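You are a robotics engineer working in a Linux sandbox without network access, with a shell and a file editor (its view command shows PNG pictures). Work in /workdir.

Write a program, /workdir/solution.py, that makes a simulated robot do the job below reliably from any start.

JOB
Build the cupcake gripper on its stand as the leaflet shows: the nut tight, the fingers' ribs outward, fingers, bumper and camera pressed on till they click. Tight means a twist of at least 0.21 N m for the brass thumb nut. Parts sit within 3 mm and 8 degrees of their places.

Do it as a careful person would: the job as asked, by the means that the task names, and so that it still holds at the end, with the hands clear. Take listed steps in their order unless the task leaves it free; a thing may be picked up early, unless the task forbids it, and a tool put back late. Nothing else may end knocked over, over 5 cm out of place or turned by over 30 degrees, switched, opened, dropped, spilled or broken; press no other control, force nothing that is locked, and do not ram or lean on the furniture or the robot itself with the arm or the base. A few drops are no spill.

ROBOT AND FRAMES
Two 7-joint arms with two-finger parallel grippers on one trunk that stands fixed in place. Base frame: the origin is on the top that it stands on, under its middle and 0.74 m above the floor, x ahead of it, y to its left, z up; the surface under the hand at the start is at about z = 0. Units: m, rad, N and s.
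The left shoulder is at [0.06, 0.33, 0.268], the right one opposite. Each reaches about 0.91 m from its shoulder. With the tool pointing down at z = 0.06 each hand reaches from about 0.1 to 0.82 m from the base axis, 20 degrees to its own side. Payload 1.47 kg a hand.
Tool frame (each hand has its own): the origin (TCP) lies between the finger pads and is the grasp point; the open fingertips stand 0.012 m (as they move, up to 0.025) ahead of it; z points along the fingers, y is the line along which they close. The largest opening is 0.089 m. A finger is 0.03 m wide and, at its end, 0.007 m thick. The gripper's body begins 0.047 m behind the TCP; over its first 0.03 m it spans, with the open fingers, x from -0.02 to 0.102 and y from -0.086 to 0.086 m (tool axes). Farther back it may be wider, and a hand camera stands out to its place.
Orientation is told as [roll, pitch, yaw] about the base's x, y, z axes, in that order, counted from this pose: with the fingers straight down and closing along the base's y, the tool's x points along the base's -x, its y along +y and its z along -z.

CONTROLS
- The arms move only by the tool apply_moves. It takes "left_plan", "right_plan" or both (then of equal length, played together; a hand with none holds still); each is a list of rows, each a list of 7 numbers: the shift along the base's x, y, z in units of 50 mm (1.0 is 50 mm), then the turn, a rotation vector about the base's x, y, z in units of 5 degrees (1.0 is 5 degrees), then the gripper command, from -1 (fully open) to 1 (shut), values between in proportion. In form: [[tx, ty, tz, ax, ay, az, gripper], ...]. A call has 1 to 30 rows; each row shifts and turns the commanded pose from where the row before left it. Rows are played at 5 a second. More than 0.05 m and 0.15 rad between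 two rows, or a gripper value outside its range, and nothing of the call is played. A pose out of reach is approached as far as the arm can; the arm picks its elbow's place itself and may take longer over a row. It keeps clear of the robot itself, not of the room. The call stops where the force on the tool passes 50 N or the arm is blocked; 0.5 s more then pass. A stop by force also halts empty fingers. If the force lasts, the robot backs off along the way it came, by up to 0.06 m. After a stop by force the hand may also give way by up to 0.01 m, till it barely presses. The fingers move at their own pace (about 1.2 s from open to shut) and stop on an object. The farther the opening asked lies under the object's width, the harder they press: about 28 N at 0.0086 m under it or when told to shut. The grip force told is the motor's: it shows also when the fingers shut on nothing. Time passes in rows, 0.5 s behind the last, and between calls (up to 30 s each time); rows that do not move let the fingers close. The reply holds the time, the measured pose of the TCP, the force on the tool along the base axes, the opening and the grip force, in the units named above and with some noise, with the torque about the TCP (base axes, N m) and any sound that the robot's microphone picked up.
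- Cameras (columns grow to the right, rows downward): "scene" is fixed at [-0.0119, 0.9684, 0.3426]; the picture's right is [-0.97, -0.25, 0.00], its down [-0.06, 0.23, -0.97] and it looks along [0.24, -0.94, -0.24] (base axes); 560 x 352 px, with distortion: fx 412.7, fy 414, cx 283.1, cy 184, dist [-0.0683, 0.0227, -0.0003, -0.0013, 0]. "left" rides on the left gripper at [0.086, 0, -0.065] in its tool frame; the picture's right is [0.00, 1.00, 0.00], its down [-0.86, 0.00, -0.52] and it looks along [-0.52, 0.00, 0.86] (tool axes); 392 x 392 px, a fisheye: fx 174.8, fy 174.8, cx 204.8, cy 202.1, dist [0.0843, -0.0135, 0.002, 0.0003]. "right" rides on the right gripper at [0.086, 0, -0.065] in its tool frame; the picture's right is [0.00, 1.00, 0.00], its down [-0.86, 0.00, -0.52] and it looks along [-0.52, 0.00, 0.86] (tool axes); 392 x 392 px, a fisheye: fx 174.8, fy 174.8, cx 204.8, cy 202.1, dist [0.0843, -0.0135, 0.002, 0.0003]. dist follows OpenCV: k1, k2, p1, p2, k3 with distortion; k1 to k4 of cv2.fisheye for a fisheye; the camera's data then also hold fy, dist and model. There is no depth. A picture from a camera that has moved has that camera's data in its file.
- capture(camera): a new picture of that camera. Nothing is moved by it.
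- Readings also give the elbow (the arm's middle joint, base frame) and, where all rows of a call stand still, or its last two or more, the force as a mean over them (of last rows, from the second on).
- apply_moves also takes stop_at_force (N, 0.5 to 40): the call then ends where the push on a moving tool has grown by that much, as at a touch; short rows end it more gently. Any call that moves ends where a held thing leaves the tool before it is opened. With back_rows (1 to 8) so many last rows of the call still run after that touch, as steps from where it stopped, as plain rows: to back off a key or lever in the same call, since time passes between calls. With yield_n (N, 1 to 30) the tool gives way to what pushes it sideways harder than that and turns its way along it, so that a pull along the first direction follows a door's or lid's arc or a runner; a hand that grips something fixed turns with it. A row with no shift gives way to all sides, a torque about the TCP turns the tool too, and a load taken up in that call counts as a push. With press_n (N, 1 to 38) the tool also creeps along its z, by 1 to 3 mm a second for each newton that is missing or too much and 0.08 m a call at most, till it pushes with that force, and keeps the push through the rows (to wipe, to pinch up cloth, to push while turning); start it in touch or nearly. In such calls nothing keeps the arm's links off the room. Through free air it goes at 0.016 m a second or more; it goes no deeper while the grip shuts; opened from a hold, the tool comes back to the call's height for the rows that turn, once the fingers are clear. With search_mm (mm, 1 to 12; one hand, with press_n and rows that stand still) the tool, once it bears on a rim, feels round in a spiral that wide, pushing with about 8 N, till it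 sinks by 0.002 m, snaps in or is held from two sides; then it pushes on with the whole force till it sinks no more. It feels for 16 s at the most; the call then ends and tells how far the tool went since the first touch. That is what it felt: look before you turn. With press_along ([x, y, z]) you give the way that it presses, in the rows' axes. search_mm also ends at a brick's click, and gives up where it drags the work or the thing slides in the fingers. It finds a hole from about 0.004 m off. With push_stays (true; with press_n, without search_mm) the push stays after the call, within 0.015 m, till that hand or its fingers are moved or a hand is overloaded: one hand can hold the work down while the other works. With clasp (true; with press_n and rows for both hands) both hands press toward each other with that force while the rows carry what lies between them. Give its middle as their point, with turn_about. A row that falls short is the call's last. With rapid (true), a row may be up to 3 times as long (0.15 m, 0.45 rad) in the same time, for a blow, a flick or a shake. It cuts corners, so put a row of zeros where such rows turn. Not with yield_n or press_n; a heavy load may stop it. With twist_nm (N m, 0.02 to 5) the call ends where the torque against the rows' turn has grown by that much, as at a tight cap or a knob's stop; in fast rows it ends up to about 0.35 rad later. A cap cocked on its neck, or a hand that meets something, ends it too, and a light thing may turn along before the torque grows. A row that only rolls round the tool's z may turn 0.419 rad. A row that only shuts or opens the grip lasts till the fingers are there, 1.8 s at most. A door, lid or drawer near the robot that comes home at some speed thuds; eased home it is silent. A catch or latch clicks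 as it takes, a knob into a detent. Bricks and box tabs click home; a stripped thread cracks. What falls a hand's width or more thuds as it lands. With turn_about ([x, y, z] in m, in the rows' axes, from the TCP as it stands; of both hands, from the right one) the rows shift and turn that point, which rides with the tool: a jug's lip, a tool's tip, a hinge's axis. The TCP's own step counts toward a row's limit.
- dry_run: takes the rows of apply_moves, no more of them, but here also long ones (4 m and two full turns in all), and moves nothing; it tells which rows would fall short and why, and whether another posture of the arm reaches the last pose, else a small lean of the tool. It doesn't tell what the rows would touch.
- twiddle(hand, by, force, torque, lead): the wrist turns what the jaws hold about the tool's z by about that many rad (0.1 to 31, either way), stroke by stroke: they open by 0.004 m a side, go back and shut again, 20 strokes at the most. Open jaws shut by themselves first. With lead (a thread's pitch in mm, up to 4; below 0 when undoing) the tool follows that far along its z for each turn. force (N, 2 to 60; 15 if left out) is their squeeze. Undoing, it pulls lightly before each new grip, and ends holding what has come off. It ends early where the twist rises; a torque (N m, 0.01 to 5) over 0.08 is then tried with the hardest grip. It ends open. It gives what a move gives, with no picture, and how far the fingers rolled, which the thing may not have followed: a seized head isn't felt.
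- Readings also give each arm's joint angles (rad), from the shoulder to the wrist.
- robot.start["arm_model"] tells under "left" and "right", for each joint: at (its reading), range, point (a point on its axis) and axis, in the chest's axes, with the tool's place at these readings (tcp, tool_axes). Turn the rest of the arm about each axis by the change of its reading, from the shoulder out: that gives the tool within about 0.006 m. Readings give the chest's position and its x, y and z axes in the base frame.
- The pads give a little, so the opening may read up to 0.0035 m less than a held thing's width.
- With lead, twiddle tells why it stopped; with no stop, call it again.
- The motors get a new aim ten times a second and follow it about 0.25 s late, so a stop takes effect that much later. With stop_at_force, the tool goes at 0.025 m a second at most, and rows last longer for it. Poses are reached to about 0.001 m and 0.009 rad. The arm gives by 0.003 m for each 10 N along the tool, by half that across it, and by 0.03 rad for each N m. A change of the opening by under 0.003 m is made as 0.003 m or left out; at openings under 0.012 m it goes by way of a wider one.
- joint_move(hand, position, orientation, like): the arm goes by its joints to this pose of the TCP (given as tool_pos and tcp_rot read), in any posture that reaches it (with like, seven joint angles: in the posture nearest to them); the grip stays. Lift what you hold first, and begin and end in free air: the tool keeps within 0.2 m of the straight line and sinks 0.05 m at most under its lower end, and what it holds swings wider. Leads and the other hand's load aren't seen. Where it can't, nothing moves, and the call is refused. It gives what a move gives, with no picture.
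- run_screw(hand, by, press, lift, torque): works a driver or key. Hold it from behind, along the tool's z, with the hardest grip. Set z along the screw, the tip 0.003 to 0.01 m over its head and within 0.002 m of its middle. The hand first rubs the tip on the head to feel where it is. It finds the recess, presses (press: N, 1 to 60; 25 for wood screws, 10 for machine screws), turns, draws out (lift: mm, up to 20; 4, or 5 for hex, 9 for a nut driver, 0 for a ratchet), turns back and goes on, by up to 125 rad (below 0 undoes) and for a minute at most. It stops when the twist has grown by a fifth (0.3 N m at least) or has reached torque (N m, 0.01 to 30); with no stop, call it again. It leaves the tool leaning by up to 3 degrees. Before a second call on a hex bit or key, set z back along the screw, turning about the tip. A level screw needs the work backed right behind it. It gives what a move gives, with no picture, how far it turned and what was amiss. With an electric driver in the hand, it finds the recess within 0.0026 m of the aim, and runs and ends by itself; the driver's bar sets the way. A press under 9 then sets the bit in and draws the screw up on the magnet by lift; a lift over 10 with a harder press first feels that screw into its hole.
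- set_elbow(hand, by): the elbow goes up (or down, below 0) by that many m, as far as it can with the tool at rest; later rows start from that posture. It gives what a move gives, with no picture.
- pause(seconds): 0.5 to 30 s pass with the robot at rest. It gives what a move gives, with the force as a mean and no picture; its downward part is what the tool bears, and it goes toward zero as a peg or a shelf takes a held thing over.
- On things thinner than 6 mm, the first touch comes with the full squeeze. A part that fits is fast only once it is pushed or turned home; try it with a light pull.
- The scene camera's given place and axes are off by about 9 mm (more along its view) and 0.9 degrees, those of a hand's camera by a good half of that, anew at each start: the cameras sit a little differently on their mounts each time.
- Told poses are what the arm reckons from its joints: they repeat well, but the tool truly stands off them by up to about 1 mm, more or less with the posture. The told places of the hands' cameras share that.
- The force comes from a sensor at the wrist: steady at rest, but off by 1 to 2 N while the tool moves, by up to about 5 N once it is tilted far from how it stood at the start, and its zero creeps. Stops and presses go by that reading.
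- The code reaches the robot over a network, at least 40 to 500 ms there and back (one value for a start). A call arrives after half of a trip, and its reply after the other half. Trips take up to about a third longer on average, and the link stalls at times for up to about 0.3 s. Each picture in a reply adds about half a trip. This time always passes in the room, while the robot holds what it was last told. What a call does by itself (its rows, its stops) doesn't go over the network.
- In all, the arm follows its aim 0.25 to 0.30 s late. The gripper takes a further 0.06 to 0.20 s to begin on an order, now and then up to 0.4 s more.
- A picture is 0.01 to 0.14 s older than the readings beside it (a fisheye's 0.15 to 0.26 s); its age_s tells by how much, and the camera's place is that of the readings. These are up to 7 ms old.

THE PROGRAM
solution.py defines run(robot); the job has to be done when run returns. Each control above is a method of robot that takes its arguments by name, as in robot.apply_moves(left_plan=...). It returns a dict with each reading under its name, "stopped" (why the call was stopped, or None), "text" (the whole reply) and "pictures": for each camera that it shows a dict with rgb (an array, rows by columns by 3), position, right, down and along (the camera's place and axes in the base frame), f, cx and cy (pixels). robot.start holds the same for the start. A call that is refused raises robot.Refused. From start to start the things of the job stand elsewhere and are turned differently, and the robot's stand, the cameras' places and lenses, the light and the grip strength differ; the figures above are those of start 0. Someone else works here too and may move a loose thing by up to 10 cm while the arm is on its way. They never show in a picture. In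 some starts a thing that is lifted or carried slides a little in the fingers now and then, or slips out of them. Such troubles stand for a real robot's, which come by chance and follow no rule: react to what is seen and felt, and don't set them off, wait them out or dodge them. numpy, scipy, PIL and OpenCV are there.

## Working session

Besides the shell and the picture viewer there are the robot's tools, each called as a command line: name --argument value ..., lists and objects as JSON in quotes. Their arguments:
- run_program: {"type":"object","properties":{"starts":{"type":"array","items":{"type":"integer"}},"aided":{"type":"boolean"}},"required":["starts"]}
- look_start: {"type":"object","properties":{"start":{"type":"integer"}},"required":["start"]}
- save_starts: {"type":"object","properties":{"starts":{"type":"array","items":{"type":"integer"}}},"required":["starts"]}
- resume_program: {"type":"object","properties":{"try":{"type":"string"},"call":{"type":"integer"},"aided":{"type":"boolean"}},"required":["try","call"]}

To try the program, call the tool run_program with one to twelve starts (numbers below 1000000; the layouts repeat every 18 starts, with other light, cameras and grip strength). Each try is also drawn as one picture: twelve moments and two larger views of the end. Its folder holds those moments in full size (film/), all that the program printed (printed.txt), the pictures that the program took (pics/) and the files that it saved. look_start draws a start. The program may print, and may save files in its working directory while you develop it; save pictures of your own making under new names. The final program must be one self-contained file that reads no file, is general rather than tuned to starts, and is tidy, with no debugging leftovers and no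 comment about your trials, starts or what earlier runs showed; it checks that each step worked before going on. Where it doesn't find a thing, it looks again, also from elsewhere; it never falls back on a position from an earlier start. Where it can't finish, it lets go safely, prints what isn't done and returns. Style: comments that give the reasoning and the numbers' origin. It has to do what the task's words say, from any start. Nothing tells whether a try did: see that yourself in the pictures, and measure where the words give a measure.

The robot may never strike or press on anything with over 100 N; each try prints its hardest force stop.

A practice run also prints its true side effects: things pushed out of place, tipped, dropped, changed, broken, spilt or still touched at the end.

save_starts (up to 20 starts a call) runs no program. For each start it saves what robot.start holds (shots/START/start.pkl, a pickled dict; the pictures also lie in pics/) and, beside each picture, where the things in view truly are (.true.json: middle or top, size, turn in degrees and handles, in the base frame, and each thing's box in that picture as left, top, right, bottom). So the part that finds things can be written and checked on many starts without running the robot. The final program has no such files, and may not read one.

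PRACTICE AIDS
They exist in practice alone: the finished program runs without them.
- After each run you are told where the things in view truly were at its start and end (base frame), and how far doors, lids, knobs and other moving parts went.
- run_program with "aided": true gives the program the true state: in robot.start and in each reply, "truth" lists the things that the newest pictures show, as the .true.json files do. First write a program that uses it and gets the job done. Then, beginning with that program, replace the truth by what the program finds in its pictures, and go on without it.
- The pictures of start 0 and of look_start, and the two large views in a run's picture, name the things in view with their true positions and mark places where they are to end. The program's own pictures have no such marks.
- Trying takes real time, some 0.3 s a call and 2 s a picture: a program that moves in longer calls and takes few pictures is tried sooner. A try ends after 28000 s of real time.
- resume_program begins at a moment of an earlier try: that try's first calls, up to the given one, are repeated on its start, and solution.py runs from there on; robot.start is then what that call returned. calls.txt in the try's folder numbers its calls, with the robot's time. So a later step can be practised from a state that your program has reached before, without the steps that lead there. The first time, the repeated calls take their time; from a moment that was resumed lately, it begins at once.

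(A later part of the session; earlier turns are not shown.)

```bash
cd /workdir; cat src/60_plan.py; cat tmp/short.py
```

```text
# --------------------------------------------------------------------------
# Planning one move of a part: where to take it, with which hand, and where to put it
# --------------------------------------------------------------------------

class Step:
    """One step of the leaflet. `pinches` are the kind's pinches for it, `tips` the heights on
    the part where the fingertips may end. Above the table: `rim` is where the part's underside
    meets what it goes onto, `depth` where the hand takes it, `seat` where it ends."""

    def __init__(self, kind, pinches, tips, rim, depth, seat, press, clicks=False, lean=0):
        self.kind, self.pinches = KINDS[kind], KINDS[kind].pinches[pinches]
        self.tips, self.rim, self.depth, self.seat = (np.array(v) * MM for v in (tips, rim, depth, seat))
        self.press, self.clicks, self.lean = press, clicks, lean * DEG


# The disc is let go on the stud, since the mounts are in the jaws' way below that. The nut
# slides down to where the thread takes. Clicks take 20 to 25 N; a loose fit only needs feeling for.
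# For the camera the hand leans outward, which keeps it 10 mm off the fingers.
STEPS = [Step('hub', slice(2), (2, 4), 122, 66, 66, 8),
         Step('mount', slice(1), (16, 17.5, 19), 81, 68, 68, 10),
         Step('disc', slice(12), (3, 4.5), 122, 96.5, 87, 8),
         Step('nut', slice(12), (4, 6), 122, 103, 103, 8),
         Step('bumper', slice(12), (3, 6), 122, 114, 114, 20, clicks=True),
         Step('finger', slice(1), (30,), 106, 97, 97, 25, clicks=True),
         Step('camera', slice(12), (16, 20), 50, 40, 40, 25, clicks=True, lean=16)]

LEAST_GAP = 1.4 * MM        # for the pads: parts and stand are known to about 1 mm
HOVER = 0.06                # the way back from a grip; from there the camera sees the part whole
MOST_LEAN = 66 * DEG        # of the tool from straight down


def grip_frame(pinch, approach, side, along=0.0, depth=0.0):
    """The tool in the part's frame, the pads' tips `depth` past the pinch's point."""
    closing = side * pinch.axis
    across = np.cross(closing, approach)
    return frame(np.column_stack([across, closing, approach]),
                 pinch.point + along * across + (depth - tip_ahead(pinch.reads)) * approach)


def fitting_grips(step):
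    """The grips from above by which a part is put in its place, as (pinch, frames, worths)."""
    for pinch, side in itertools.product(step.pinches, (1, -1)):
        approach = turn(-side * step.lean * pinch.axis) @ -EZ
        frames = [grip_frame(pinch, approach, side, depth=pinch.point[2] - tips) for tips in step.tips]
        yield pinch, np.array(frames), 1 - 0.1 * np.arange(len(frames))


def turning_angle(pinch, rest, new_rest):
    """By how much a part turns about the jaws' line from one rest to the other, or None if it can't."""
    up, new_up = rest[2, :3], new_rest[2, :3]
    if abs(up @ pinch.axis) > 0.35 or abs((up - new_up) @ pinch.axis) > 0.35:
        return None
    angle = np.arctan2(np.cross(up, new_up) @ pinch.axis, up @ new_up - (up @ pinch.axis) * (new_up @ pinch.axis))
    return angle if abs(angle) < 2 * MOST_LEAN - 20 * DEG else None


def moves_to_upright(kind):
    """For each rest, how often the part has to be turned over till it is upright."""
    links = [[any(turning_angle(p, a, b) is not None for p in kind.pinches) for b in kind.rests] for a in kind.rests]
    return dijkstra(np.array(links, float), indices=0)


def moving_grips(part, new_rest):
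    """Grips by which a part can be set down in a rest, the least leaning first."""
    kind, found = part.kind, []
    rest = frame(part.pose[:3, :3], (0, 0, part.pose[2, 3]))
    offsets = np.array(list(itertools.product(np.arange(-12, 13, 2), np.arange(-3, 20)))) * MM
    for pinch in kind.pinches:
        angle = turning_angle(pinch, rest, kind.rests[new_rest])
        if angle is None:
            continue
        down = -unit(rest[2, :3] - (rest[2, :3] @ pinch.axis) * pinch.axis)
        for lean in angle / 2 + np.array([0, 10, -10, 20, -20, 35, -35, 45, -45, 55, -55, 65, -65]) * DEG:
            worst = max(abs(lean), abs(lean - angle))
            if worst < (DEG if pinch.wedged else MOST_LEAN):
                found += [(worst / 1.5 - pinch.worth, len(found) + n, pinch, turn(lean * pinch.axis) @ down, side)
                          for n, side in enumerate((1, -1))]
    for _, _, pinch, approach, side in sorted(found, key=lambda f: f[:2]):
        base = grip_frame(pinch, approach, side)
        across, ahead = (pinch.patch @ base[:3, [0, 2]]).T[:, None] - offsets.T[..., None]
        covered = ((abs(across) < PAD_HALF_WIDTH) & (ahead < 0) & (ahead > -PAD_LENGTH)).mean(1)
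        worths = covered - 15 * abs(offsets[:, 0]) - 3 * offsets[:, 1]
        frames = np.tile(base, (len(offsets), 1, 1))
        frames[:, :3, 3] += offsets @ base[:3, [0, 2]].T
        good = (covered > 0.3) & ((offsets[:, 0] == 0) | (not pinch.wedged))
        points, radii = hand_points(pinch.reads)
        for lying in (rest, kind.rests[new_rest]):      # the hand has to stay above the table in both
            lowest = (points @ (lying[2, :3] @ base[:3, :3]) - radii).min()
            good &= frames[:, :, 3] @ lying[2] + lowest > LEAST_GAP + 0.3 * MM
        best = np.nonzero(good)[0][np.argsort(-worths[good])][:60]
        if len(best):
            yield pinch, frames[best], worths[best]


def has_failed(failed, hand, tool):
    return any(h == hand and np.linalg.norm(pose[:3, 3] - tool[:3, 3]) < 0.015
               and np.linalg.norm(rotation_between(pose, tool)) < 8 * DEG for h, pose in failed)


class Reach:
    """One visit of a hand, to take a part or to leave it: the tool's poses on the way in and
    on the way out, the postures at their far ends, and how wide the jaws stand while empty."""

    def __init__(self, hand, way_in, way_out, opening, first, last, cost):
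        self.hand, self.way_in, self.way_out, self.opening = hand, way_in, way_out, opening
        self.first, self.last, self.cost = first, last, cost
        self.is_open = None         # whether there are ways to it and from it, once that is known

    @property
    def tool(self):
        return self.way_in[-1]


class Move:
    """A part's move: its grip, the two visits, where it ends, and whether that is its place."""

    def __init__(self, pinch, grip, take, leave, goal, final):
        self.pinch, self.grip, self.take, self.leave, self.goal, self.final = pinch, grip, take, leave, goal, final


class Planner:
    """Plans for one part among the things as they now stand."""

    def __init__(self, arms, parked, things, stand, spots, failed):
        self.arms, self.parked, self.things, self.stand = arms, parked, things, stand
        self.spots, self.failed = spots, failed      # free places on the table; (hand, pose) that failed
        self.seat_visits = {}

    def room(self, hand, opening, extra=(), load=None):
        return Room(self.arms[hand], self.things + list(extra), opening, load, self.parked[hand])

    def visit(self, hand, way_in, way_out, opening, gap):
        """The best posture in which an arm gets along both ways, as a Reach, or None."""
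        arm, tool = self.arms[hand], way_in[-1]
        if has_failed(self.failed, hand, tool) or has_failed(self.failed, hand, way_in[0]):
            return None
        q = arm.postures(tool)
        if not len(q):
            return None
        inward, good_in = arm.follow(q, through(way_in[::-1], 0.015))
        outward, good_out = arm.follow(q, through(way_out, 0.015))
        room, best = self.room(hand, opening), None
        for index in np.nonzero(good_in & good_out)[0][:8]:
            trail = np.vstack([inward[:, index], outward[:, index]])
            body = room.body_gaps(trail).min()
            cost = arm.strain(trail).max() + 60 * max(0, 0.015 - body) + 200 * max(0, 5 * MM - gap)
            if body > 0 and (best is None or cost < best.cost):
                best = Reach(hand, way_in, way_out, opening, inward[-1, index], outward[-1, index], cost)
                if body > 0.015:
                    break
        return best

    def takes(self, part, pinch, frames, worths, hands=HANDS):
        """For the best of these grips that has room: (grip, visit) for each hand that reaches it."""
        tools, best = part.pose @ frames, None
        shut = self.room(HANDS[0], pinch.reads).hand_gaps(tools)
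        tools, frames, worths, shut = (v[shut > LEAST_GAP] for v in (tools, frames, worths, shut))
        for spare in (20, 12, 7) if len(tools) else ():
            opening = min(OPEN, pinch.width + spare * MM)
            gap = np.minimum(shut, self.room(HANDS[0], opening, [part]).hand_gaps(tools))
            scores = np.where(gap > LEAST_GAP, worths + 60 * gap.clip(max=4 * MM) + spare / 200, -np.inf)
            if scores.max() > (best[0] if best else -np.inf):
                best = scores.max(), scores.argmax(), opening, gap[scores.argmax()]
        if best is None:
            return []
        _, index, opening, gap = best
        tool, grip = tools[index], frames[index]
        back = -tool[:3, 2]
        outward = unit((part.middle - self.stand.pose[:3, 3]) * (1, 1, 0))
        ways_in = [[shifted(tool, HOVER * back), tool], [shifted(tool, HOVER * EZ), tool],
                   [shifted(tool, HOVER * EZ + 0.04 * outward), shifted(tool, 0.04 * outward), tool]]
        empty = self.room(HANDS[0], opening, [part])
        way_in = next((w for w in ways_in if empty.hand_gaps(through(w, 5 * MM)).min() > LEAST_GAP), None)
        # A part may touch its neighbour as it lies, or lie partly under the bracket.
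        loaded = self.room(HANDS[0], pinch.reads, load=carried(inverse(grip), part.kind.skin))
        least = min(loaded.hand_gaps(tool[None])[0], 0) - 0.7 * MM
        aside = 3 * MM * EZ + 0.03 * outward
        ways_out = [[tool, shifted(tool, HOVER * EZ)], [tool, shifted(tool, aside), shifted(tool, aside + HOVER * EZ)],
                    [tool, shifted(tool, HOVER * unit(back + EZ))], [tool, shifted(tool, 3 * MM * EZ), shifted(tool, HOVER * back)]]
        way_out = next((w for w in ways_out if loaded.hand_gaps(through(w, 4 * MM)).min() > least), None)
        if way_in is None or way_out is None:
            return []
        # The table is known better than anything else, so nearness to it costs nothing.
        gap = min(gaps(carried(tool[None], empty.points), empty.radii, self.things, table=False)[0], 5 * MM)
        visits = [self.visit(hand, way_in, way_out, opening, gap) for hand in hands]
        return sorted(((grip, v) for v in visits if v), key=lambda pair: pair[1].cost)

    def leaves(self, hand, kind, pinch, grip, goal, rise):
        """The visit that brings a part down to a goal from `rise` above and backs off, or None."""
        tool = goal @ grip
        way_in = [shifted(tool, rise * EZ), tool]
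        way_out = [tool, shifted(tool, -max(rise, HOVER) * tool[:3, 2])]
        gap = self.room(hand, pinch.reads).hand_gaps(through(way_in)).min()
        for spare in (16, 10, 6) if gap > LEAST_GAP else ():
            opening = min(OPEN, pinch.width + spare * MM)
            free = self.room(hand, opening, [Thing(kind.shape, goal)]).hand_gaps(through(way_out)).min()
            if free > LEAST_GAP:
                return self.visit(hand, way_in, way_out, opening, min(gap, free))
        return None

    def is_open(self, visit, part, pinch, grip, taking):
        """Whether the arm gets to a visit from the high posture, and back there."""
        if visit.is_open is None:
            high = np.array([0, *HIGH_POSTURE, visit.first[6]])
            empty = self.room(visit.hand, visit.opening, [part])
            loaded = self.room(visit.hand, pinch.reads, load=carried(inverse(grip), part.kind.skin))
            before, after = (empty, loaded) if taking else (loaded, empty)
            visit.is_open = before.route(visit.first, high) is not None and after.route(visit.last, high) is not None
        return visit.is_open

    def fitting(self, part, step, seats, first_only=False):
        """The best move of an upright part straight to one of the seats, or None."""
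        moves, rise = [], step.rim - step.depth + 0.04
        for pinch, frames, worths in fitting_grips(step):
            for grip, take in self.takes(part, pinch, frames, worths):
                for seat in seats:
                    goal = shifted(seat, (step.depth - step.seat) * EZ)
                    key = (take.hand, *np.round(goal @ grip, 3).ravel())
                    if key not in self.seat_visits:
                        self.seat_visits[key] = self.leaves(take.hand, part.kind, pinch, grip, goal, rise)
                    if self.seat_visits[key]:
                        moves.append(Move(pinch, grip, take, self.seat_visits[key], goal, True))
            if moves and first_only:
                return moves[0]
        moves.sort(key=lambda m: m.take.cost + 2 * m.leave.cost + 0.2 * np.linalg.norm(m.take.last - m.leave.first))
        return next((m for m in moves if self.is_open(m.take, part, m.pinch, m.grip, True)
                     and self.is_open(m.leave, Part(part.kind, m.goal, 0), m.pinch, m.grip, False)), None)

    def better_rests(self, part):
        counts = moves_to_upright(part.kind)
        return [r for r in np.argsort(counts) if counts[r] < counts[part.kind.rest_of(part.pose)]]

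    def gets_on(self, part, step, seats):
        """Whether a part that lay so could then be fitted, or at least turned toward upright."""
        if part.kind.rest_of(part.pose) == 0:
            return self.fitting(part, step, seats, first_only=True) is not None
        return any(self.takes(part, *grips) for rest in self.better_rests(part)
                   for grips in itertools.islice(moving_grips(part, rest), 8))

    def places(self, hand, kind, pinch, grip, rest, posture):
        """Ways to set a held part down in a rest, as (visit, goal): up to four for each free
        spot, those that strain the arm last."""
        loaded, strained = self.room(hand, pinch.reads, load=carried(inverse(grip), kind.skin)), []

        def usable(ways):
            return (way for way in ways if self.is_open(way[0], Part(kind, way[1], 0), pinch, grip, False))
        for spot in self.spots:
            goals = [kind.lying(rest, spot, yaw) for yaw in np.arange(0, 360, 30) * DEG]
            clear = gaps(carried(np.array(goals) @ grip, loaded.points), loaded.radii, self.things, table=False)
            ways = [(self.leaves(hand, kind, pinch, grip, goal, 0.05), goal) for goal, gap in zip(goals, clear) if gap > 0.012]
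            ways = sorted((way for way in ways if way[0]),
                          key=lambda way: way[0].cost + 0.3 * np.linalg.norm(posture - way[0].first))[:4]
            strained += [way for way in ways if way[0].cost > 2.5]
            yield from usable(way for way in ways if way[0].cost <= 2.5)
        yield from usable(sorted(strained, key=lambda way: way[0].cost))

    def setting_down(self, part, rest, step, seats):
        """A move to a free place on the table, in a given rest, from where the job gets on."""
        takes = ((pinch, grip, take) for pinch, frames, worths in moving_grips(part, rest)
                 for grip, take in self.takes(part, pinch, frames, worths) if self.is_open(take, part, pinch, grip, True))
        for pinch, grip, take in itertools.islice(takes, 16):
            for leave, goal in self.places(take.hand, part.kind, pinch, grip, rest, take.last):
                if self.gets_on(Part(part.kind, goal, 0), step, seats):
                    return Move(pinch, grip, take, leave, goal, False)
        return None

    def next_move(self, part, step, seats):
        """Fit the part if that can be done now; else turn it toward upright; else move it into the open."""
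        rest = part.kind.rest_of(part.pose)
        move = self.fitting(part, step, seats) if rest == 0 else None
        for new_rest in self.better_rests(part) + [rest]:
            move = move or self.setting_down(part, new_rest, step, seats)
        return move
exec(open('dev/rep.py').read())
import os,re
for d in sorted(glob.glob('runs/02[0346]_*')):
    if not os.path.exists(d+'/dev.pkl'): continue
    T=[l for l in open(d+'/trace.txt') if ('out of reach' in l or 'blocked' in l) and l[0].isdigit()]
    if not T: continue
    D=pickle.load(open(d+'/dev.pkl','rb')); last=-9
    for l in T:
        n=int(l.split()[0])
        if n-last<4: last=n; continue
        last=n; hand='left' if l.split()[2]=='l' else 'right'
        p=np.array(eval(re.search(r' p (\[.*?\])',l).group(1)))*MM; r=np.array(eval(re.search(r' r (\[.*?\])',l).group(1)))*DEG
        e=max((e for e in D['log'] if e['n']<=n),key=lambda e:e['n']); j=job_at(e['state']); arm=j.body.arms[hand]
        tool=frame(Rotation.from_euler('xyz',r).as_matrix()@FINGERS_DOWN,p); q0=j.body.joints(hand)
        Q=[m for m in open(d+'/trace.txt') if m[0].isdigit() and int(m.split()[0])<=n and int(m.split()[0])>e['n'] and m.split()[1]=='joint' and m.split()[2]==hand[0]]
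        if Q: q0=np.array(eval(re.search(r'q=(\[.*?\])',Q[-1]).group(1)))
        q=arm.reach(tool,[q0],30)[0]; t,balls=arm.links(q); g=ROBOT_BODY[0].distance(balls[0])-LINK_RADII; k=g.argmin()
        hp=carried(t[0],hand_points(0.044)[0]); gh=ROBOT_BODY[0].distance(hp)
        oc=ROBOT_BODY[1:][hand=='left']; gc=oc.distance(balls[0])-LINK_RADII; 
        print(d[5:],n,hand[0],(p*1000).round(),q[0].round(1),'mast link %.0f'%(g[k]*1000),CARRIER[k],(balls[0,k]*1000).round(),'hand %.0f'%(gh.min()*1000),'othercol %.0f'%(gc.min()*1000),re.search(r'(out of reach|blocked).*',l).group(0)[-70:-25])
```

```bash
cd /workdir; cat src/80_job.py
```

```text
# --------------------------------------------------------------------------
# The job
# --------------------------------------------------------------------------

TOUCH = 5           # N; the wrist's reading wanders by 1 to 2 N while the tool moves
TIGHT = 0.30        # N m; 0.21 is asked, and the wrist's reading has some hundredths of noise
NUT_SEAT = 96 * MM  # the disc's top
PITCH = 1.25        # mm, of the M8 stud


class Job:
    def __init__(self, robot):
        self.robot, self.body, self.scene = robot, Body(robot), Scene()
        self.held = None        # (hand, part, pinch, grip)
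        self.failed = []        # (hand, tool pose) that turned out not to work
        self.viewed = []        # (hand, tool pose) of the looks of one search
        # An idle arm waits high up, turned so far to its own side that its shoulder's housing is out of the way.
        self.rest = {hand: np.array([arm.azimuth(arm.shoulder + turn(side * 135 * DEG * EZ) @ EX), *IDLE_POSTURE, 0.0])
                     for (hand, arm), side in zip(self.body.arms.items(), (1, -1))}
        self.parked = {hand: self.body.balls(other, self.rest[other]) for hand, other in zip(HANDS, HANDS[::-1])}
        self.active = None

    # ---- getting about

    def room(self, hand):
        body, other = self.body, HANDS[1 - HANDS.index(hand)]
        load = None
        if self.held and self.held[0] == hand:
            load = carried(inverse(self.held[3]), self.held[1].kind.skin)
        return Room(body.arms[hand], self.scene.things(), body.width(hand), load, body.balls(other, body.joints(other)))

    def travel(self, hand, posture):
        if abs(self.body.joints(hand) - posture).max() < 0.01:
            return
        room, way = self.room(hand), [self.body.joints(hand)]
        onward = room.route(way[-1], posture)
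        if onward is None:
            way = room.way_out(way[-1])
            onward = room.route(way[-1], posture)
        if onward is None:
            raise Retry(f'the {hand} arm has no free way')
        for stop in [*way[1:], *onward[1:]]:
            stopped = self.body.swing(hand, stop)
            if stopped:
                raise Retry(f'the {hand} arm stopped on its way: {stopped}')

    def park(self, hand):
        if abs(self.body.joints(hand) - self.rest[hand])[:6].max() > 0.1:
            self.travel(hand, np.r_[self.rest[hand][:6], np.clip(self.body.joints(hand)[6], -2.5, 2.5)])

    def bring(self, hand, posture):
        """One arm works at a time; the other makes way first."""
        self.park(HANDS[1 - HANDS.index(hand)])
        self.active = hand
        try:
            self.travel(hand, posture)
        except Retry:
            self.failed.append((hand, self.body.arms[hand].chain(posture)[0][0]))
            raise

    # ---- looking

    def view(self, hand):
        view = self.body.view(hand)
        if self.held:
            view.own.append(Thing(self.held[1].shape, self.body.tool(self.held[0]) @ inverse(self.held[3])))
        return view

    def look(self, hand):
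        view = self.view(hand)
        self.scene.update(view)
        return view

    def lookout(self, hand, target, distance, yaw, lean=0.0):
        """A posture in which a hand's camera has a free sight of a target, and its cost; or None."""
        arm = self.body.arms[hand]
        outward = unit((target - arm.shoulder) * (1, 1, 0))
        rot = turn(lean * np.cross(outward, EZ)) @ turn(yaw * EZ) @ FINGERS_DOWN
        # The fingers begin 38 degrees to one side of the tool's axis, the lens ends 30 to the other.
        eye = target + distance * rot @ unit((0.15, 0, -1))
        tool = frame(rot, eye - rot @ CAMERA_AT)
        room = Room(arm, self.scene.things(), OPEN, None, self.parked[hand])
        line = np.linspace(target + 0.06 * unit(eye - target), eye, 25)
        tall = [t for t in room.things if t is not self.scene.stand and t.shape.radius > 0.12]
        if has_failed(self.failed + self.viewed, hand, tool) or room.hand_gaps(tool[None])[0] < 0.03 \
                or gaps(line[None], 0, tall, table=False)[0] < 0.015:
            return None
        q = arm.postures(tool)[:6]
        q = q[room.body_gaps(q) > 0.02] if len(q) else q
        if not len(q):
            return None
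        way = np.linalg.norm((q[0] - self.body.joints(hand)) * (1, 1, 1, 1, 0.5, 0.5, 0.2))
        return q[0], arm.strain(q[0]) + 0.5 * way + (hand != self.active)

    def look_at(self, target, distance):
        """Looks at a place from the handiest side that it hasn't lately been looked at from."""
        for lean in np.array([0, 25, -25, 45]) * DEG:
            options = [(*found, hand) for hand in HANDS for yaw in np.arange(0, 360, 45) * DEG
                       for found in [self.lookout(hand, target, distance, yaw, lean)] if found]
            for posture, _, hand in sorted(options, key=lambda option: option[1])[:3]:
                try:
                    self.bring(hand, posture)
                except Retry:
                    continue
                self.body.set_jaws(hand, max(self.body.asked[hand], 0.06))
                self.viewed.append((hand, self.body.tool(hand)))
                return self.look(hand)
        return None

    def find_stand(self):
        """Finds the stand and the leaflet, and calibrates both hand cameras on the stand's plate."""
        body, scene = self.body, self.scene
        views = [body.view(hand, self.robot.start['pictures'][hand]) for hand in HANDS]
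        for centre in self.plate_places(views):
            scene.stand = Thing(Shape(rod(110, (0, 125), 'metal')), flat(*centre[:2], 0))
            scene.leaflet = find_leaflet(views, scene.stand)
            results = []
            for hand in HANDS:
                results.append(self.calibrate_hand(hand, centre, views))
                if results[-1] is None:
                    break
            else:
                break
        else:
            raise GiveUp('the stand was not found')
        places = [plate[:3, 3] for _, plate, _ in results]
        for hand, (correction, _, _), place in zip(HANDS, results, places):
            body.correction[hand], body.bias[hand] = correction, place - np.mean(places, axis=0)
        views = [body.corrected(view) for view in views]
        scene.stand = Thing(STAND, shifted(bracket_side(*results[0][1:]), -body.bias[HANDS[0]]))
        scene.leaflet = find_leaflet(views, scene.stand) or scene.leaflet
        scene.board = find_board(views, scene.things())
        for view in sorted(views, key=lambda v: v.eye[2]):
            scene.update(view)

    def plate_places(self, views):
        """Likely places of the plate, the best first; when they run out, the table is viewed anew from high up."""
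        tried = []
        for target in (None, (0.35, 0), (0.35, 0.3), (0.35, -0.3), (0.6, 0)):
            if target is not None:
                self.scene.stand = None
                options = [(found[0], hand) for hand in HANDS for yaw in np.arange(0, 360, 90) * DEG
                           for found in [self.lookout(hand, np.array([*target, 0]), 0.48, yaw)] if found]
                for posture, hand in options[:1]:
                    self.bring(hand, posture)
                    views.append(self.view(hand))
            for _, place in sorted((g for view in views for g in plate_guesses(view)), key=lambda g: -g[0]):
                if all(np.linalg.norm(place - other) > 0.06 for other in tried):
                    tried.append(place)
                    yield place

    def calibrate_hand(self, hand, centre, views):
        """Views the plate from all round till the camera's error is known."""
        own = []
        for offset, distance in ((0, 0.24), (30, 0.27), (15, 0.31)):
            # The plate lies to the picture's left and right in turn: in views that only
            # circle it, a roll of the camera looks just like a turn of the plate.
            aims = [(centre + (-1) ** n * 0.055 * turn(yaw * EZ) @ EY, yaw)
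                    for n, yaw in enumerate(np.arange(offset, 360, 60) * DEG)]
            found = [self.lookout(hand, aim, distance, yaw) or self.lookout(hand, aim, distance, yaw, 20 * DEG)
                     for aim, yaw in aims]
            postures = sorted((f[0] for f in found if f), key=lambda q: q[6])
            for posture in postures[::1 if self.body.joints(hand)[6] < 0 else -1]:
                try:
                    self.bring(hand, posture)
                except Retry:
                    continue
                own.append(self.view(hand))
                views.append(own[-1])
                self.scene.leaflet = self.scene.leaflet or find_leaflet(views, self.scene.stand)
            result = calibrate(own, centre)
            if result or not any(hole_grid(hole_spots(view, centre)) for view in own):
                return result
        return None

    def search(self, enough, near, distances=(0.4, 0.28)):
        """Looks over the parts of the table that haven't been seen, near a place first, till
        `enough` holds; then once more over all of it from lower down."""
        scene = self.scene
        from_shoulder = np.min([np.linalg.norm((CELLS - arm.shoulder)[..., :2], axis=-1) for arm in self.body.arms.values()], axis=0)
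        worth = np.exp(-np.linalg.norm((CELLS - near)[..., :2], axis=-1) / 0.3) * (from_shoulder < 0.9) * scene.in_range(CELLS)
        for distance in distances:
            if distance != distances[0]:        # what is sought may have been taken for something else from afar
                scene.parts = [p for p in scene.parts if p.fitted or p.seen_from < CLOSE]
            for _ in range(25):
                if enough():
                    return True
                # Parts lie on the table, so only cells within 0.2 m of some that are known to be of it count.
                wanted = ~scene.seen & (scene.clearance() > 0.015) & ndimage.binary_dilation(scene.bare, iterations=10)
                if not (wanted * worth).any():
                    break
                target = CELLS[np.unravel_index((wanted * blurred(wanted * worth, 4)).argmax(), wanted.shape)]
                self.look_at(target, distance)
                scene.seen |= np.linalg.norm(CELLS - target, axis=-1) < 0.07
            scene.seen[:] = False
        return enough()

    # ---- taking and leaving

    def seats(self, step):
        """The frames in which the step's part may end."""
        name, stand = step.kind.name, self.scene.stand.pose
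        hub = next((p.pose for p in self.scene.of_kind(KINDS['hub'], fitted=True)), stand @ flat(0, 0, 45 * DEG))
        quarters = [flat(*hub[:2, 3], yaw_of(hub) + k * 90 * DEG, step.seat) for k in range(4)]
        if name == 'hub':
            return quarters
        if name in ('mount', 'finger'):     # their x axes point outward: tongues in, ribs out
            taken = [p.pose[:3, 3] for p in self.scene.of_kind(step.kind, fitted=True)]
            slots = [q @ flat(SLOT_RADIUS, 0, 0) for q in quarters]
            return [s for s in slots if all(np.linalg.norm(s[:3, 3] - t) > 0.02 for t in taken)]
        return [stand @ flat(PEG_RADIUS * (name == 'camera'), 0, k * 30 * DEG, step.seat) for k in range(12)]

    def planner(self, part):
        return Planner(self.body.arms, self.parked, self.scene.things(part), self.scene.stand,
                       self.scene.free_spots(part), self.failed)

    def choose(self, step):
        """The next part of a step, seen from close by, and its next move."""
        scene, passed_over = self.scene, []
        self.viewed.clear()

        def candidates():
            return [p for p in scene.of_kind(step.kind, fitted=False) if p not in passed_over]
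        while candidates() or (not passed_over and self.search(candidates, scene.stand.middle)):
            part = min(candidates(), key=lambda p: np.linalg.norm(p.middle - scene.stand.pose[:3, 3]) - p.handled)
            for _ in range(3):      # where no move is found, something may have been seen wrongly
                for distance in (0.2, 0.24):
                    if part in scene.parts and part.seen_from > CLOSE:
                        self.look_at(part.middle, distance)
                move = part in scene.parts and self.planner(part).next_move(part, step, self.seats(step))
                if move:
                    return part, move
                part.seen_from = 1
                scene.forget_doubtful(part)
            if part in scene.parts:
                passed_over.append(part)
        if passed_over and self.failed:
            self.failed.clear()
            raise Retry(f'no untried grip is left for the {step.kind.name}')
        raise GiveUp(f'no {step.kind.name} was found' + (' that a hand can take' if passed_over else ''))

    def take(self, part, move):
        body, visit, hand = self.body, move.take, move.take.hand
        planned = part.pose
        self.bring(hand, visit.first)
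        body.set_jaws(hand, visit.opening)
        part.seen_from = max(part.seen_from, CLOSE)     # the look just before the grip always counts
        self.look(hand)
        if part not in self.scene.parts or part.apart(planned) > 4 * MM:
            raise Retry(f'the {part.kind.name} is not where it was')
        way_in, way_out = ([part.pose @ inverse(planned) @ pose for pose in way] for way in (visit.way_in, visit.way_out))
        if self.room(hand).hand_gaps(through(way_in, 5 * MM)).min() < 0.3 * MM:
            raise Retry(f'there is less room at the {part.kind.name} than it seemed')
        try:
            self.approach(hand, way_in)
            # The jaws centre the part between them; along the pads it stays where it is.
            offset = (inverse(part.pose @ move.grip) @ body.tool(hand))[:3, 3] * (1, 0, 1)
            body.set_jaws(hand, move.pinch.shut)
            if not self.holds(hand, move.pinch):
                self.failed.append((hand, visit.tool))
                raise Retry(f'the jaws shut to {body.width(hand) / MM:.1f} mm on the {part.kind.name}')
        except Retry:
            part.seen_from, part.handled, part.sights = 1, True, []
            if body.width(hand) < 4 * MM:       # nothing is there: it has to be found anew
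                self.scene.parts.remove(part)
            body.set_jaws(hand, visit.opening)
            body.move(hand, *way_in[-2::-1])
            self.look(hand)
            raise
        self.scene.parts.remove(part)
        part.handled, part.sights = True, []
        self.held = hand, part, move.pinch, move.grip @ frame(pos=offset)
        for pose in way_out[1:]:
            body.move(hand, pose)
            self.check_held()

    def approach(self, hand, way):
        """Goes along a way, ready to stop at a touch; the last 12 mm from a settled pose, and slowly."""
        body, end = self.body, way[-1]
        short = shifted(end, 0.012 * unit(way[-2][:3, 3] - end[:3, 3]))
        stopped = any(body.move(hand, pose, stop_at_force=TOUCH) for pose in way[1:-1]) \
            or body.settle(hand, short, stop_at_force=TOUCH) or body.settle(hand, end, step=3 * MM, stop_at_force=TOUCH)
        if body.off(hand, end) > 2.5 * MM:
            self.failed.append((hand, end))
            raise Retry('the hand touched something on its way in' if stopped else 'the arm fell short')

    def holds(self, hand, pinch):
        """The pads give, so the opening reads up to 5 mm less than the part's width."""
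        return not self.is_empty(hand) and pinch.reads - 6 * MM < self.body.width(hand) < pinch.width + 3 * MM

    def is_empty(self, hand):
        """The gentlest grip, along a finger, reads 6 N; jaws that shut on nothing show force too."""
        return self.body.width(hand) < 4 * MM or self.body.squeeze(hand) < 3

    def check_held(self):
        hand, part, pinch, _ = self.held
        if not self.holds(hand, pinch):
            raise Retry(f'the {part.kind.name} is no longer held as it was')

    def check_slide(self):
        """A part may sit so far along the pads that the hand couldn't feel its way to the hole.
        The hand's camera shows that, but for a part as black as the jaws. So that a misleading
        picture can't go on for ever, each alarm has to be clearer than the last."""
        hand, part, pinch, grip = self.held
        tool = self.body.tool(hand)
        pose = tool @ inverse(grip)
        sight = Sight(self.body.view(hand), Thing(part.shape, pose).middle, part.shape.radius + 0.025,
                      part.kind.paints, self.scene.things(), level=1)
        if 'black' in part.kind.paints or sight.agreement(part.shape, pose)[1] < 0.15:
            return
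        seen = refine([sight], part.shape, pose, np.r_[tool[:3, 0], 0, 0, 0][None])[0]
        slide = np.linalg.norm(seen[:3, 3] - pose[:3, 3])
        if slide > (7 + 4 * part.slides) * MM and sight.agreement(part.shape, seen)[0] > 0.85:
            part.slides += 1
            self.held = hand, part, pinch, inverse(seen) @ tool
            raise Retry(f'the {part.kind.name} has slid by {slide / MM:.0f} mm in the jaws')

    def let_go(self, visit, pose):
        """Opens the jaws on a part that now has that pose, and backs off."""
        hand, part, _, _ = self.held
        self.body.set_jaws(hand, visit.opening)
        self.held, part.pose = None, pose
        self.scene.parts.append(part)
        self.body.move(hand, shifted(self.body.tool(hand), visit.way_out[-1][:3, 3] - visit.tool[:3, 3]))

    def set_down(self, visit, goal):
        """Puts the held part on the table, if a look shows the place still free."""
        body, (hand, part, _, grip) = self.body, self.held
        tool = goal @ grip
        self.bring(hand, visit.first)
        self.look(hand)
        room = self.room(hand)
        if self.is_empty(hand):
            raise Retry(f'the {part.kind.name} has slipped out')
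        if gaps(carried(through(visit.way_in), room.points), room.radii, room.things, table=False).min() < 0:
            raise Retry(f'the place for the {part.kind.name} is taken')
        if not body.move(hand, shifted(tool, 8 * MM * EZ), stop_at_force=TOUCH):
            body.move(hand, shifted(tool, -3 * MM * EZ), step=1.5 * MM, stop_at_force=3)
        self.let_go(visit, shifted(goal, (body.tool(hand) - tool)[:3, 3] * (1, 1, 0)))
        part.seen_from = 0.2
        self.look(hand)

    # ---- fitting

    def put_on(self, step, move):
        """Brings the held part into its place, and sees that it stays there."""
        body, (hand, part, _, grip) = self.body, self.held
        tool = move.goal @ grip
        self.bring(hand, move.leave.first)
        try:
            self.check_held()
            body.settle(hand, shifted(tool, (step.rim - step.depth + 8 * MM) * EZ), stop_at_force=TOUCH)
            self.check_slide()
            self.push_home(step, tool)
        except Retry:
            body.move(hand, shifted(body.tool(hand), (move.leave.way_in[0] - body.tool(hand))[2, 3] * EZ))
            raise
        if part.kind.name == 'mount':
            self.centre_hub(hand)
        part.fitted = True
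        self.let_go(move.leave, shifted(move.goal, (step.seat - step.depth) * EZ))
        self.inspect(hand, part)

    def push_home(self, step, tool):
        """Lowers the held part till it bears. A light push gets it past a chamfer; if that won't
        do, the hand feels round for the hole. A part that clicks is then pushed ever harder."""
        body, hand = self.body, self.held[0]
        feels = [dict(press_n=8), dict(press_n=step.press, search_mm=3), dict(press_n=step.press, search_mm=5)]
        pushes = [dict(press_n=step.press + more) for more in (0, 5, 10)] if step.clicks else []
        body.clicked = False
        body.move(hand, shifted(tool, -MM * EZ), step=2.5 * MM, stop_at_force=4)
        while True:
            if step.clicks and body.clicked:
                return
            down = self.is_down(tool)
            if down and not step.clicks:
                return
            left = pushes if down else feels or pushes
            if not left:
                break
            body.play(hand, np.zeros((6, 6)), press_along=[0, 0, -1], **left.pop(0))
        # No click was heard; if it holds against a light pull, it is home all the same.
        if not (down and body.move(hand, shifted(body.tool(hand), 4 * MM * EZ), step=MM, stop_at_force=TOUCH)):
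            raise Retry(f'the {step.kind.name} did not go home')

    def is_down(self, tool):
        """Whether the held part is within 5 mm of its depth; every rim is 8 mm or more above that."""
        self.check_held()
        off = (self.body.tool(self.held[0]) - tool)[:3, 3]
        if np.linalg.norm(off[:2]) > 8 * MM or off[2] < -6 * MM:
            raise Retry(f'the {self.held[1].kind.name} slid off its place')
        return off[2] < 5 * MM

    def centre_hub(self, hand):
        """Feeling for a slot may drag the hub to the end of its play, which is 2.5 mm at the
        mounts. The hand leads it back to the middle by the mount that it still holds."""
        axis, tool = self.scene.stand.pose, self.body.tool(hand)
        x, y, _ = (inverse(axis) @ tool)[:3, 3]
        play, askew = wrap(np.array([np.arctan2(y, x), yaw_of(inverse(axis) @ tool)]) - 45 * DEG, 90 * DEG)
        if abs(play) > 1.2 * DEG:
            place = (axis @ flat(0, 0, -play) @ inverse(axis) @ tool)[:3, 3]
            self.body.move(hand, frame(turn(-askew * EZ) @ tool[:3, :3], place), step=MM, stop_at_force=TOUCH)

    def inspect(self, hand, part):
        """Checks by eye that a fitted part is in its place; if in doubt, from two more sides."""
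        view = self.look(hand)
        for _ in range(3):
            if view is None or self.scene.shows_fitted(part, view):
                return
            view = self.look_at(part.middle, 0.2)
        self.scene.parts.remove(part)
        self.find_lost(part.middle)
        raise Retry(f'the {part.kind.name} did not stay in its place')

    def tighten(self):
        """Runs the nut down with the hand that put it on, and then tries its twist."""
        body, hand = self.body, self.active
        nut = self.scene.of_kind(KINDS['nut'], fitted=True)[0]
        top = nut.pose[2, 3]
        for _ in range(3):
            # The fingertips end 4 mm above the nut's underside, clear of the disc.
            grip = frame(turn(yaw_of(frame(body.tool(hand)[:3, :3] @ FINGERS_DOWN)) * EZ) @ FINGERS_DOWN,
                         nut.pose[:3, 3] + (4 * MM + tip_ahead(0.029)) * EZ)
            body.set_jaws(hand, 0.044)
            self.approach(hand, [shifted(grip, 0.05 * EZ), grip])
            for _ in range(4):      # it takes about 37 rad
                if body.call('twiddle', hand=hand, by=12, force=15, torque=TIGHT, lead=PITCH):
                    break
            nut.pose[2, 3] = max(NUT_SEAT, nut.pose[2, 3] + body.tool(hand)[2, 3] - grip[2, 3])
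            body.set_jaws(hand, 0)
            resists = body.play(hand, [np.r_[0, 0, 0, -1.5 * DEG * EZ]] * 10, twist_nm=TIGHT - 0.04)
            body.set_jaws(hand, 0.044)
            body.move(hand, shifted(body.tool(hand), 0.07 * EZ))
            if resists and nut.pose[2, 3] < (top + NUT_SEAT) / 2:
                return self.inspect(hand, nut)
        raise GiveUp('the nut did not get tight')

    # ---- mishaps

    def find_lost(self, place):
        """Looks for a part that fell, till it is found: it would be in the way otherwise."""
        self.scene.seen[:] = False
        self.viewed.clear()
        self.look_at(place * (1, 1, 0), 0.3)
        self.search(lambda: not self.scene.missing(), place)

    def recover(self):
        """After a mishap: puts down what is still held, or finds what has slipped out."""
        if not self.held:
            return
        body, (hand, part, pinch, grip) = self.body, self.held
        rest = part.kind.rest_of(body.tool(hand) @ inverse(grip))
        places = self.planner(part).places(hand, part.kind, pinch, grip, rest, body.joints(hand))
        for _ in range(12):
            if self.is_empty(hand):
                place, self.held = body.tool(hand)[:3, 3], None
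                body.move(hand, shifted(body.tool(hand), 0.06 * EZ), stop_at_force=TOUCH)
                body.set_jaws(hand, 0.06)
                return self.find_lost(place)
            try:
                return self.set_down(*next(places))
            except Retry:
                continue
            except StopIteration:
                break
        raise GiveUp(f'there is no place to put the {part.kind.name} down')

    def fit(self, step):
        """Gets one part of a step into its place."""
        troubles = 0
        for _ in range(20):
            move = None
            try:
                part, move = self.choose(step)
                self.take(part, move)
                if move.final:
                    return self.put_on(step, move)
                self.set_down(move.leave, move.goal)
            except Retry as trouble:
                print(f'Trying again: {trouble}.')
                troubles += 1
                if move and troubles > 2:       # by now the grip itself may be what brings it about
                    self.failed.append((move.take.hand, move.take.tool))
                self.recover()
        raise GiveUp(f'the {step.kind.name} would not go into its place')

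    def build(self):
        if not self.scene.stand:
            self.find_stand()
            self.search(lambda: not self.scene.missing(), self.scene.stand.middle, [0.4])
        for step in STEPS:
            while not self.scene.all_fitted(step.kind):
                self.fit(step)
                if step.kind.name == 'nut':
                    self.tighten()

    def clear_hands(self):
        """Lowers whatever is still held till it bears, lets go, and takes both arms away."""
        body = self.body
        if self.held:
            hand, self.held = self.held[0], None
            start = body.tool(hand)
            body.move(hand, shifted(start, -start[2, 3] * EZ), stop_at_force=3)
            body.set_jaws(hand, min(OPEN, body.width(hand) + 0.02))
            body.move(hand, start)
        for hand in HANDS:
            try:
                self.park(hand)
            except Retry as trouble:
                print(f'The hand stays where it is: {trouble}.')


def run(robot):
    job = Job(robot)
    try:
        job.build()
        print('The gripper is built.')
    except (GiveUp, Retry, robot.Refused) as trouble:
        print(f'Not finished: {trouble}.')
    job.clear_hands()
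```

```bash
cd /workdir; export OMP_NUM_THREADS=1; cat src/70_body.py; python3 tmp/short.py
```

```text
# --------------------------------------------------------------------------
# The robot's calls, in frames
# --------------------------------------------------------------------------

class Body:
    """Each arm's told poses are off by about 1 mm; `bias` brings both into one frame at the stand."""

    def __init__(self, robot):
        self.robot, self.reading = robot, robot.start
        self.arms = {hand: Arm(robot.start, hand) for hand in HANDS}
        self.asked = dict.fromkeys(HANDS, OPEN)     # the openings last asked for
        self.correction = dict.fromkeys(HANDS, np.eye(4))
        self.bias = dict.fromkeys(HANDS, np.zeros(3))
        self.clicked = False

    def call(self, name, **arguments):
        self.reading = getattr(self.robot, name)(**arguments)
        self.clicked |= any(line.startswith('heard') and ('snap' in line or 'click' in line)
                            for line in self.reading['text'].splitlines())
        return self.reading['stopped']

    def tool(self, hand):
        rot = Rotation.from_euler('xyz', self.reading[hand + '_tcp_rot']).as_matrix() @ FINGERS_DOWN
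        return frame(rot, self.reading[hand + '_tool_pos'] - self.bias[hand])

    def joints(self, hand):
        return np.array(self.reading[hand + '_joint angles'])

    def width(self, hand):
        return self.reading[hand + '_width']

    def squeeze(self, hand):
        return self.reading[hand + '_grasp_force']

    def off(self, hand, pose):
        """How far the tool is from a pose, a turn counting by what it moves 0.06 m away."""
        tool = self.tool(hand)
        return max(np.linalg.norm(tool[:3, 3] - pose[:3, 3]), 0.06 * np.linalg.norm(rotation_between(tool, pose)))

    def play(self, hand, twists, **options):
        """Plays rows of (shift, turn) in m and rad; gives why it stopped early, or None."""
        grip = float(np.clip(1 - 2 * self.asked[hand] / OPEN, -1, 1))
        rows = [[*map(float, twist / np.repeat([0.05, 5 * DEG], 3)), grip] for twist in twists]
        for first in range(0, len(rows), 30):
            stopped = self.call('apply_moves', **{hand + '_plan': rows[first:first + 30]}, **options)
            if stopped:
                return stopped
        return None

    def move(self, hand, *poses, step=0.015, **options):
        """Straight moves from pose to pose. A last row at rest lets the arm, which lags by 0.3 s, catch up."""
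        way = through([self.tool(hand), *poses], step)
        twists = [np.r_[b[:3, 3] - a[:3, 3], rotation_between(a, b)] for a, b in zip(way, way[1:])]
        return self.play(hand, twists + [np.zeros(6)], **options)

    def settle(self, hand, pose, **options):
        """A move ends up to 1.5 mm off; one or two more bring that to about 0.5 mm."""
        for _ in range(3):
            stopped = self.move(hand, pose, **options)
            if stopped or self.off(hand, pose) < 0.6 * MM:
                break
        return stopped

    def set_jaws(self, hand, opening):
        if opening != self.asked[hand]:
            self.asked[hand] = opening
            self.play(hand, np.zeros((3, 6)))

    def swing(self, hand, posture):
        """Moves the joints to a posture, in legs so short that the robot takes each straight.
        Gives why it stopped early, or None."""
        start = self.joints(hand)
        for q in np.linspace(start, posture, int(abs(posture - start)[:6].max() / 0.9) + 2)[1:]:
            tools = self.arms[hand].chain(np.linspace(self.joints(hand), q, 9)[1:])[0]
            angles = Rotation.from_matrix(tools[-1, :3, :3] @ FINGERS_DOWN).as_euler('xyz')
            try:
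                stopped = self.call('joint_move', hand=hand, position=(tools[-1, :3, 3] + self.bias[hand]).tolist(),
                                    orientation=angles.tolist(), like=q.tolist())
            except self.robot.Refused:
                # Moves by the joints are refused with wide margins: lead the tool along the same way.
                stopped = self.move(hand, *tools, stop_at_force=15) or (self.off(hand, tools[-1]) > 0.01 and 'it fell short')
            if stopped:
                return stopped
        return None

    def balls(self, hand, posture):
        """An arm with its open hand as balls that the other must keep out of: (middles, radii)."""
        tool, balls = self.arms[hand].links(posture)
        points = carried(tool[0], hand_points(OPEN)[0][::6])
        return np.vstack([balls[0], points]), np.r_[LINK_RADII, np.full(len(points), 25 * MM)] + GUARD

    def view(self, hand, picture=None):
        """A new picture of a hand's camera (or one of this moment), with the robot's own parts marked."""
        view = View(picture or self.robot.capture(camera=hand)['pictures'][hand])
        view.hand = hand
        for side in HANDS:
            view.own += gripper_things(self.tool(side), self.width(side), BARE_PALM if side == hand else PALM)
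            view.own += [Thing(LINK_BALL, frame(pos=p)) for p in self.arms[side].links(self.joints(side))[1][0, :-2]]
        return self.corrected(view)

    def corrected(self, view):
        view.pose = shifted(view.told @ self.correction[view.hand], -self.bias[view.hand])
        return view
020_start23 244 l [ 176. -250.   48.] [ 1.2  0.6  0.2  1.7 -0.2  0.8  0.2] mast link 113 2 [114. 187. 454.] hand 155 othercol 46  4: the arm would meet the robot's body; shor
020_start24 145 l [ 192. -278.   46.] [ 1.3  0.7  0.   1.5 -0.   0.9 -2.5] mast link 93 2 [ 99. 167. 440.] hand 156 othercol 47  4: the arm would meet the robot's body; shor
023_start33 96 l [  97. -189.  135.] [1.5 0.3 0.  2.  0.  0.9 1.6] mast link 76 5 [  92. -114.  382.] hand 89 othercol 52 row 14: the arm would meet the other arm; sho
023_start34 263 l [ 181. -325.   60.] [ 1.3  0.7 -0.   1.5  0.5  0.8  1.8] mast link 95 2 [103. 163. 435.] hand 192 othercol 70  3: the arm would meet the robot's body; shor
023_start34 285 r [ 167. -340.   40.] [-0.  -0.3  0.   3.  -0.   1.  -0. ] mast link 161 1 [  64. -248.  268.] hand 237 othercol 453  1: the arm would meet the robot's body; shor
023_start41 202 l [ 175. -251.   50.] [ 1.2  0.6  0.2  1.7 -0.2  0.8  0.2] mast link 114 2 [113. 188. 454.] hand 156 othercol 46  4: the arm would meet the robot's body; shor
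024_start34 285 l [ 181. -326.   60.] [ 1.3  0.7 -0.   1.5  0.5  0.8  1.8] mast link 95 2 [103. 163. 435.] hand 191 othercol 69  3: the arm would meet the robot's body; shor
024_start34 310 r [ 167. -340.   38.] [-0.  -0.2  0.   3.  -0.   1.  -0. ] mast link 161 1 [  64. -248.  268.] hand 237 othercol 452  1: the arm would meet the robot's body; shor
024_start46 290 l [ 197. -281.   88.] [ 1.1  0.7  0.4  1.5 -0.3  1.  -0.3] mast link 131 2 [138. 184. 442.] hand 186 othercol 51 blocked
024_start46 295 l [ 211. -271.   98.] [ 1.3  0.6  0.   1.5 -0.   1.   2.6] mast link 107 2 [ 99. 181. 453.] hand 153 othercol 67 blocked
026_start51 65 l [  95. -189.  136.] [ 1.5  0.3  0.   2.  -0.   0.9  1.6] mast link 74 5 [  90. -113.  384.] hand 89 othercol 52 ow 14: the arm would meet the other arm; shor
026_start52 294 l [ 183. -325.   62.] [ 1.3  0.7 -0.   1.5  0.5  0.7  1.8] mast link 95 2 [103. 163. 436.] hand 193 othercol 71  3: the arm would meet the robot's body; shor
026_start52 320 r [ 167. -342.   38.] [-0.1 -0.3  0.   3.  -0.   1.  -0. ] mast link 161 1 [  65. -248.  268.] hand 239 othercol 452  1: the arm would meet the robot's body; shor
026_start59 178 l [ 173. -251.   49.] [ 1.2  0.6  0.2  1.7 -0.2  0.8  0.2] mast link 113 2 [112. 187. 454.] hand 156 othercol 44 ot's body; short by 0.008 m and 0.0 rad) head
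026_start60 328 l [ 195. -267.   47.] [1.3 1.  0.  1.  0.1 1.5 0.2] mast link 94 2 [117. 125. 380.] hand 199 othercol 67  1: the arm would meet the robot's body; shor
```

```bash
cd /workdir; cat solution.py; ls -t runs | head -5; ls -t runs/$(ls -t runs | head -1); cat runs/$(ls -t runs | head -1)/printed.txt | head -30; grep -n "ROBOT_BODY" -A8 src/40_finders.py | head -30
```

```text
def run(robot):
    print(robot.start['left_joint angles'], robot.start['right_joint angles'], robot.start['left_elbow'])
    r=robot.dry_run(left_plan=[[0,0,-0.1,0,0,0,0.02]]*3); print(r['text'])
    r=robot.apply_moves(left_plan=[[0,0,-0.06,0,0,0,0.02]]*4); print(r['text'])
027_start60
026_start60
026_start54
026_start55
026_start52
film
printed.txt
solution.py
calls.txt
film.png
[1.335, 0.707, 0.026, 1.553, -0.023, 0.874, 0.667] [-2.269, -0.103, -0.075, 1.604, -0.007, 1.696, 0.75] [0.1121, 0.106, 0.4571]
left hand would fall short: row 3 (row 3: the arm would meet the robot's body; short by 0.005 m and 0.0 rad; no clear posture reaches the last pose from here; it does with the tool turned by [-0.262, -0.017, 0.0] rad about the base axes)
time_s: 290.2
left_tool_pos: [0.1923, -0.2774, 0.0445]
left_tcp_rot: [0.003, 0.005, 2.438]
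left_contact_force: [-0.1, 0.6, -0.1]
left_ft_torque: [-0.11, -0.02, 0.01]
left_width: 0.0432
left_grasp_force: 0.0
left_joint angles: [1.335, 0.721, 0.026, 1.555, -0.023, 0.859, 0.667]
left_elbow: [0.113, 0.103, 0.454]
left hand out of reach, approached as far as the arm can: row 4 (row 4: the arm would meet the robot's body; short by 0.003 m and 0.0 rad)
right_tool_pos: [-0.236, -0.6287, 0.4152]
right_tcp_rot: [0.038, -0.042, 0.045]
right_contact_force: [-0.1, -0.1, -0.2]
right_ft_torque: [0.02, -0.03, 0.01]
right_width: 0.04
right_grasp_force: 0.1
right_joint angles: [-2.269, -0.103, -0.075, 1.604, -0.007, 1.696, 0.75]
right_elbow: [0.0429, -0.344, 0.565]
left joints allow a turn about the tool's z of: [0.0, -2.094]
chest position: [-0.0001, -0.0, 0.2681]
chest axes: [[1.0, 0.0, 0.0], [0.0, 1.0, 0.0], [0.0, 0.0, 1.0]]
7:ROBOT_BODY = [Thing(MAST, np.eye(4))] + [Thing(COLUMN, flat(0.06, y, 0)) for y in (0.33, -0.33)]
8-
9-
10-def map_of(view, height, step, known, margin=4 * MM):
11-    """A view as a map on a level plane, and where nothing known stands in the way on it."""
12-    half = 1.5 * (view.eye[2] - height)     # out to 56 degrees from straight down
13-    patch = Patch(view, np.array([*view.eye[:2], height]), half, int(2 * half / step), level=True)
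14-    return patch, patch.shown & ~patch.cover(view.own + known, margin)
15-
--
19:    patch, free = map_of(view, PLATE_TOP, 4 * MM, ROBOT_BODY, 15 * MM)
20-    radius = np.hypot(*np.indices((81, 81)) - 40) * patch.step
21-    core, ring = radius < 0.07, abs(radius - 0.135) < 0.02      # the plate's corners are at 0.107
22-    grey = np.where(free, patch.evidence('grey'), 0.5).astype(np.float32)
23-    scores = cv2.filter2D(grey, -1, core / core.sum() - ring / ring.sum(), borderType=cv2.BORDER_REPLICATE)
24-    peaks = np.argwhere((scores == ndimage.maximum_filter(scores, 41)) & (scores > 0.45))
25-    return [(scores[row, col], patch.points(col, row)) for row, col in peaks]
26-
27-
--
129:    known, best = ROBOT_BODY + [stand], (0, None)
130-    for view in views:
131-        patch, free = map_of(view, 0, 5 * MM, known, 20 * MM)
132-        labels, count = ndimage.label(ndimage.binary_opening(free & (patch.evidence('white') > 0.5), iterations=4))
133-        for index in range(1, count + 1):
134-            points = patch.points(*np.nonzero(labels == index)[::-1]) - stand.pose[:3, 3]
135-            away = np.linalg.norm(points, axis=1)
136-            area = (away < 0.4).sum() * patch.step ** 2
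137-            if area > max(best[0], 0.015):
```

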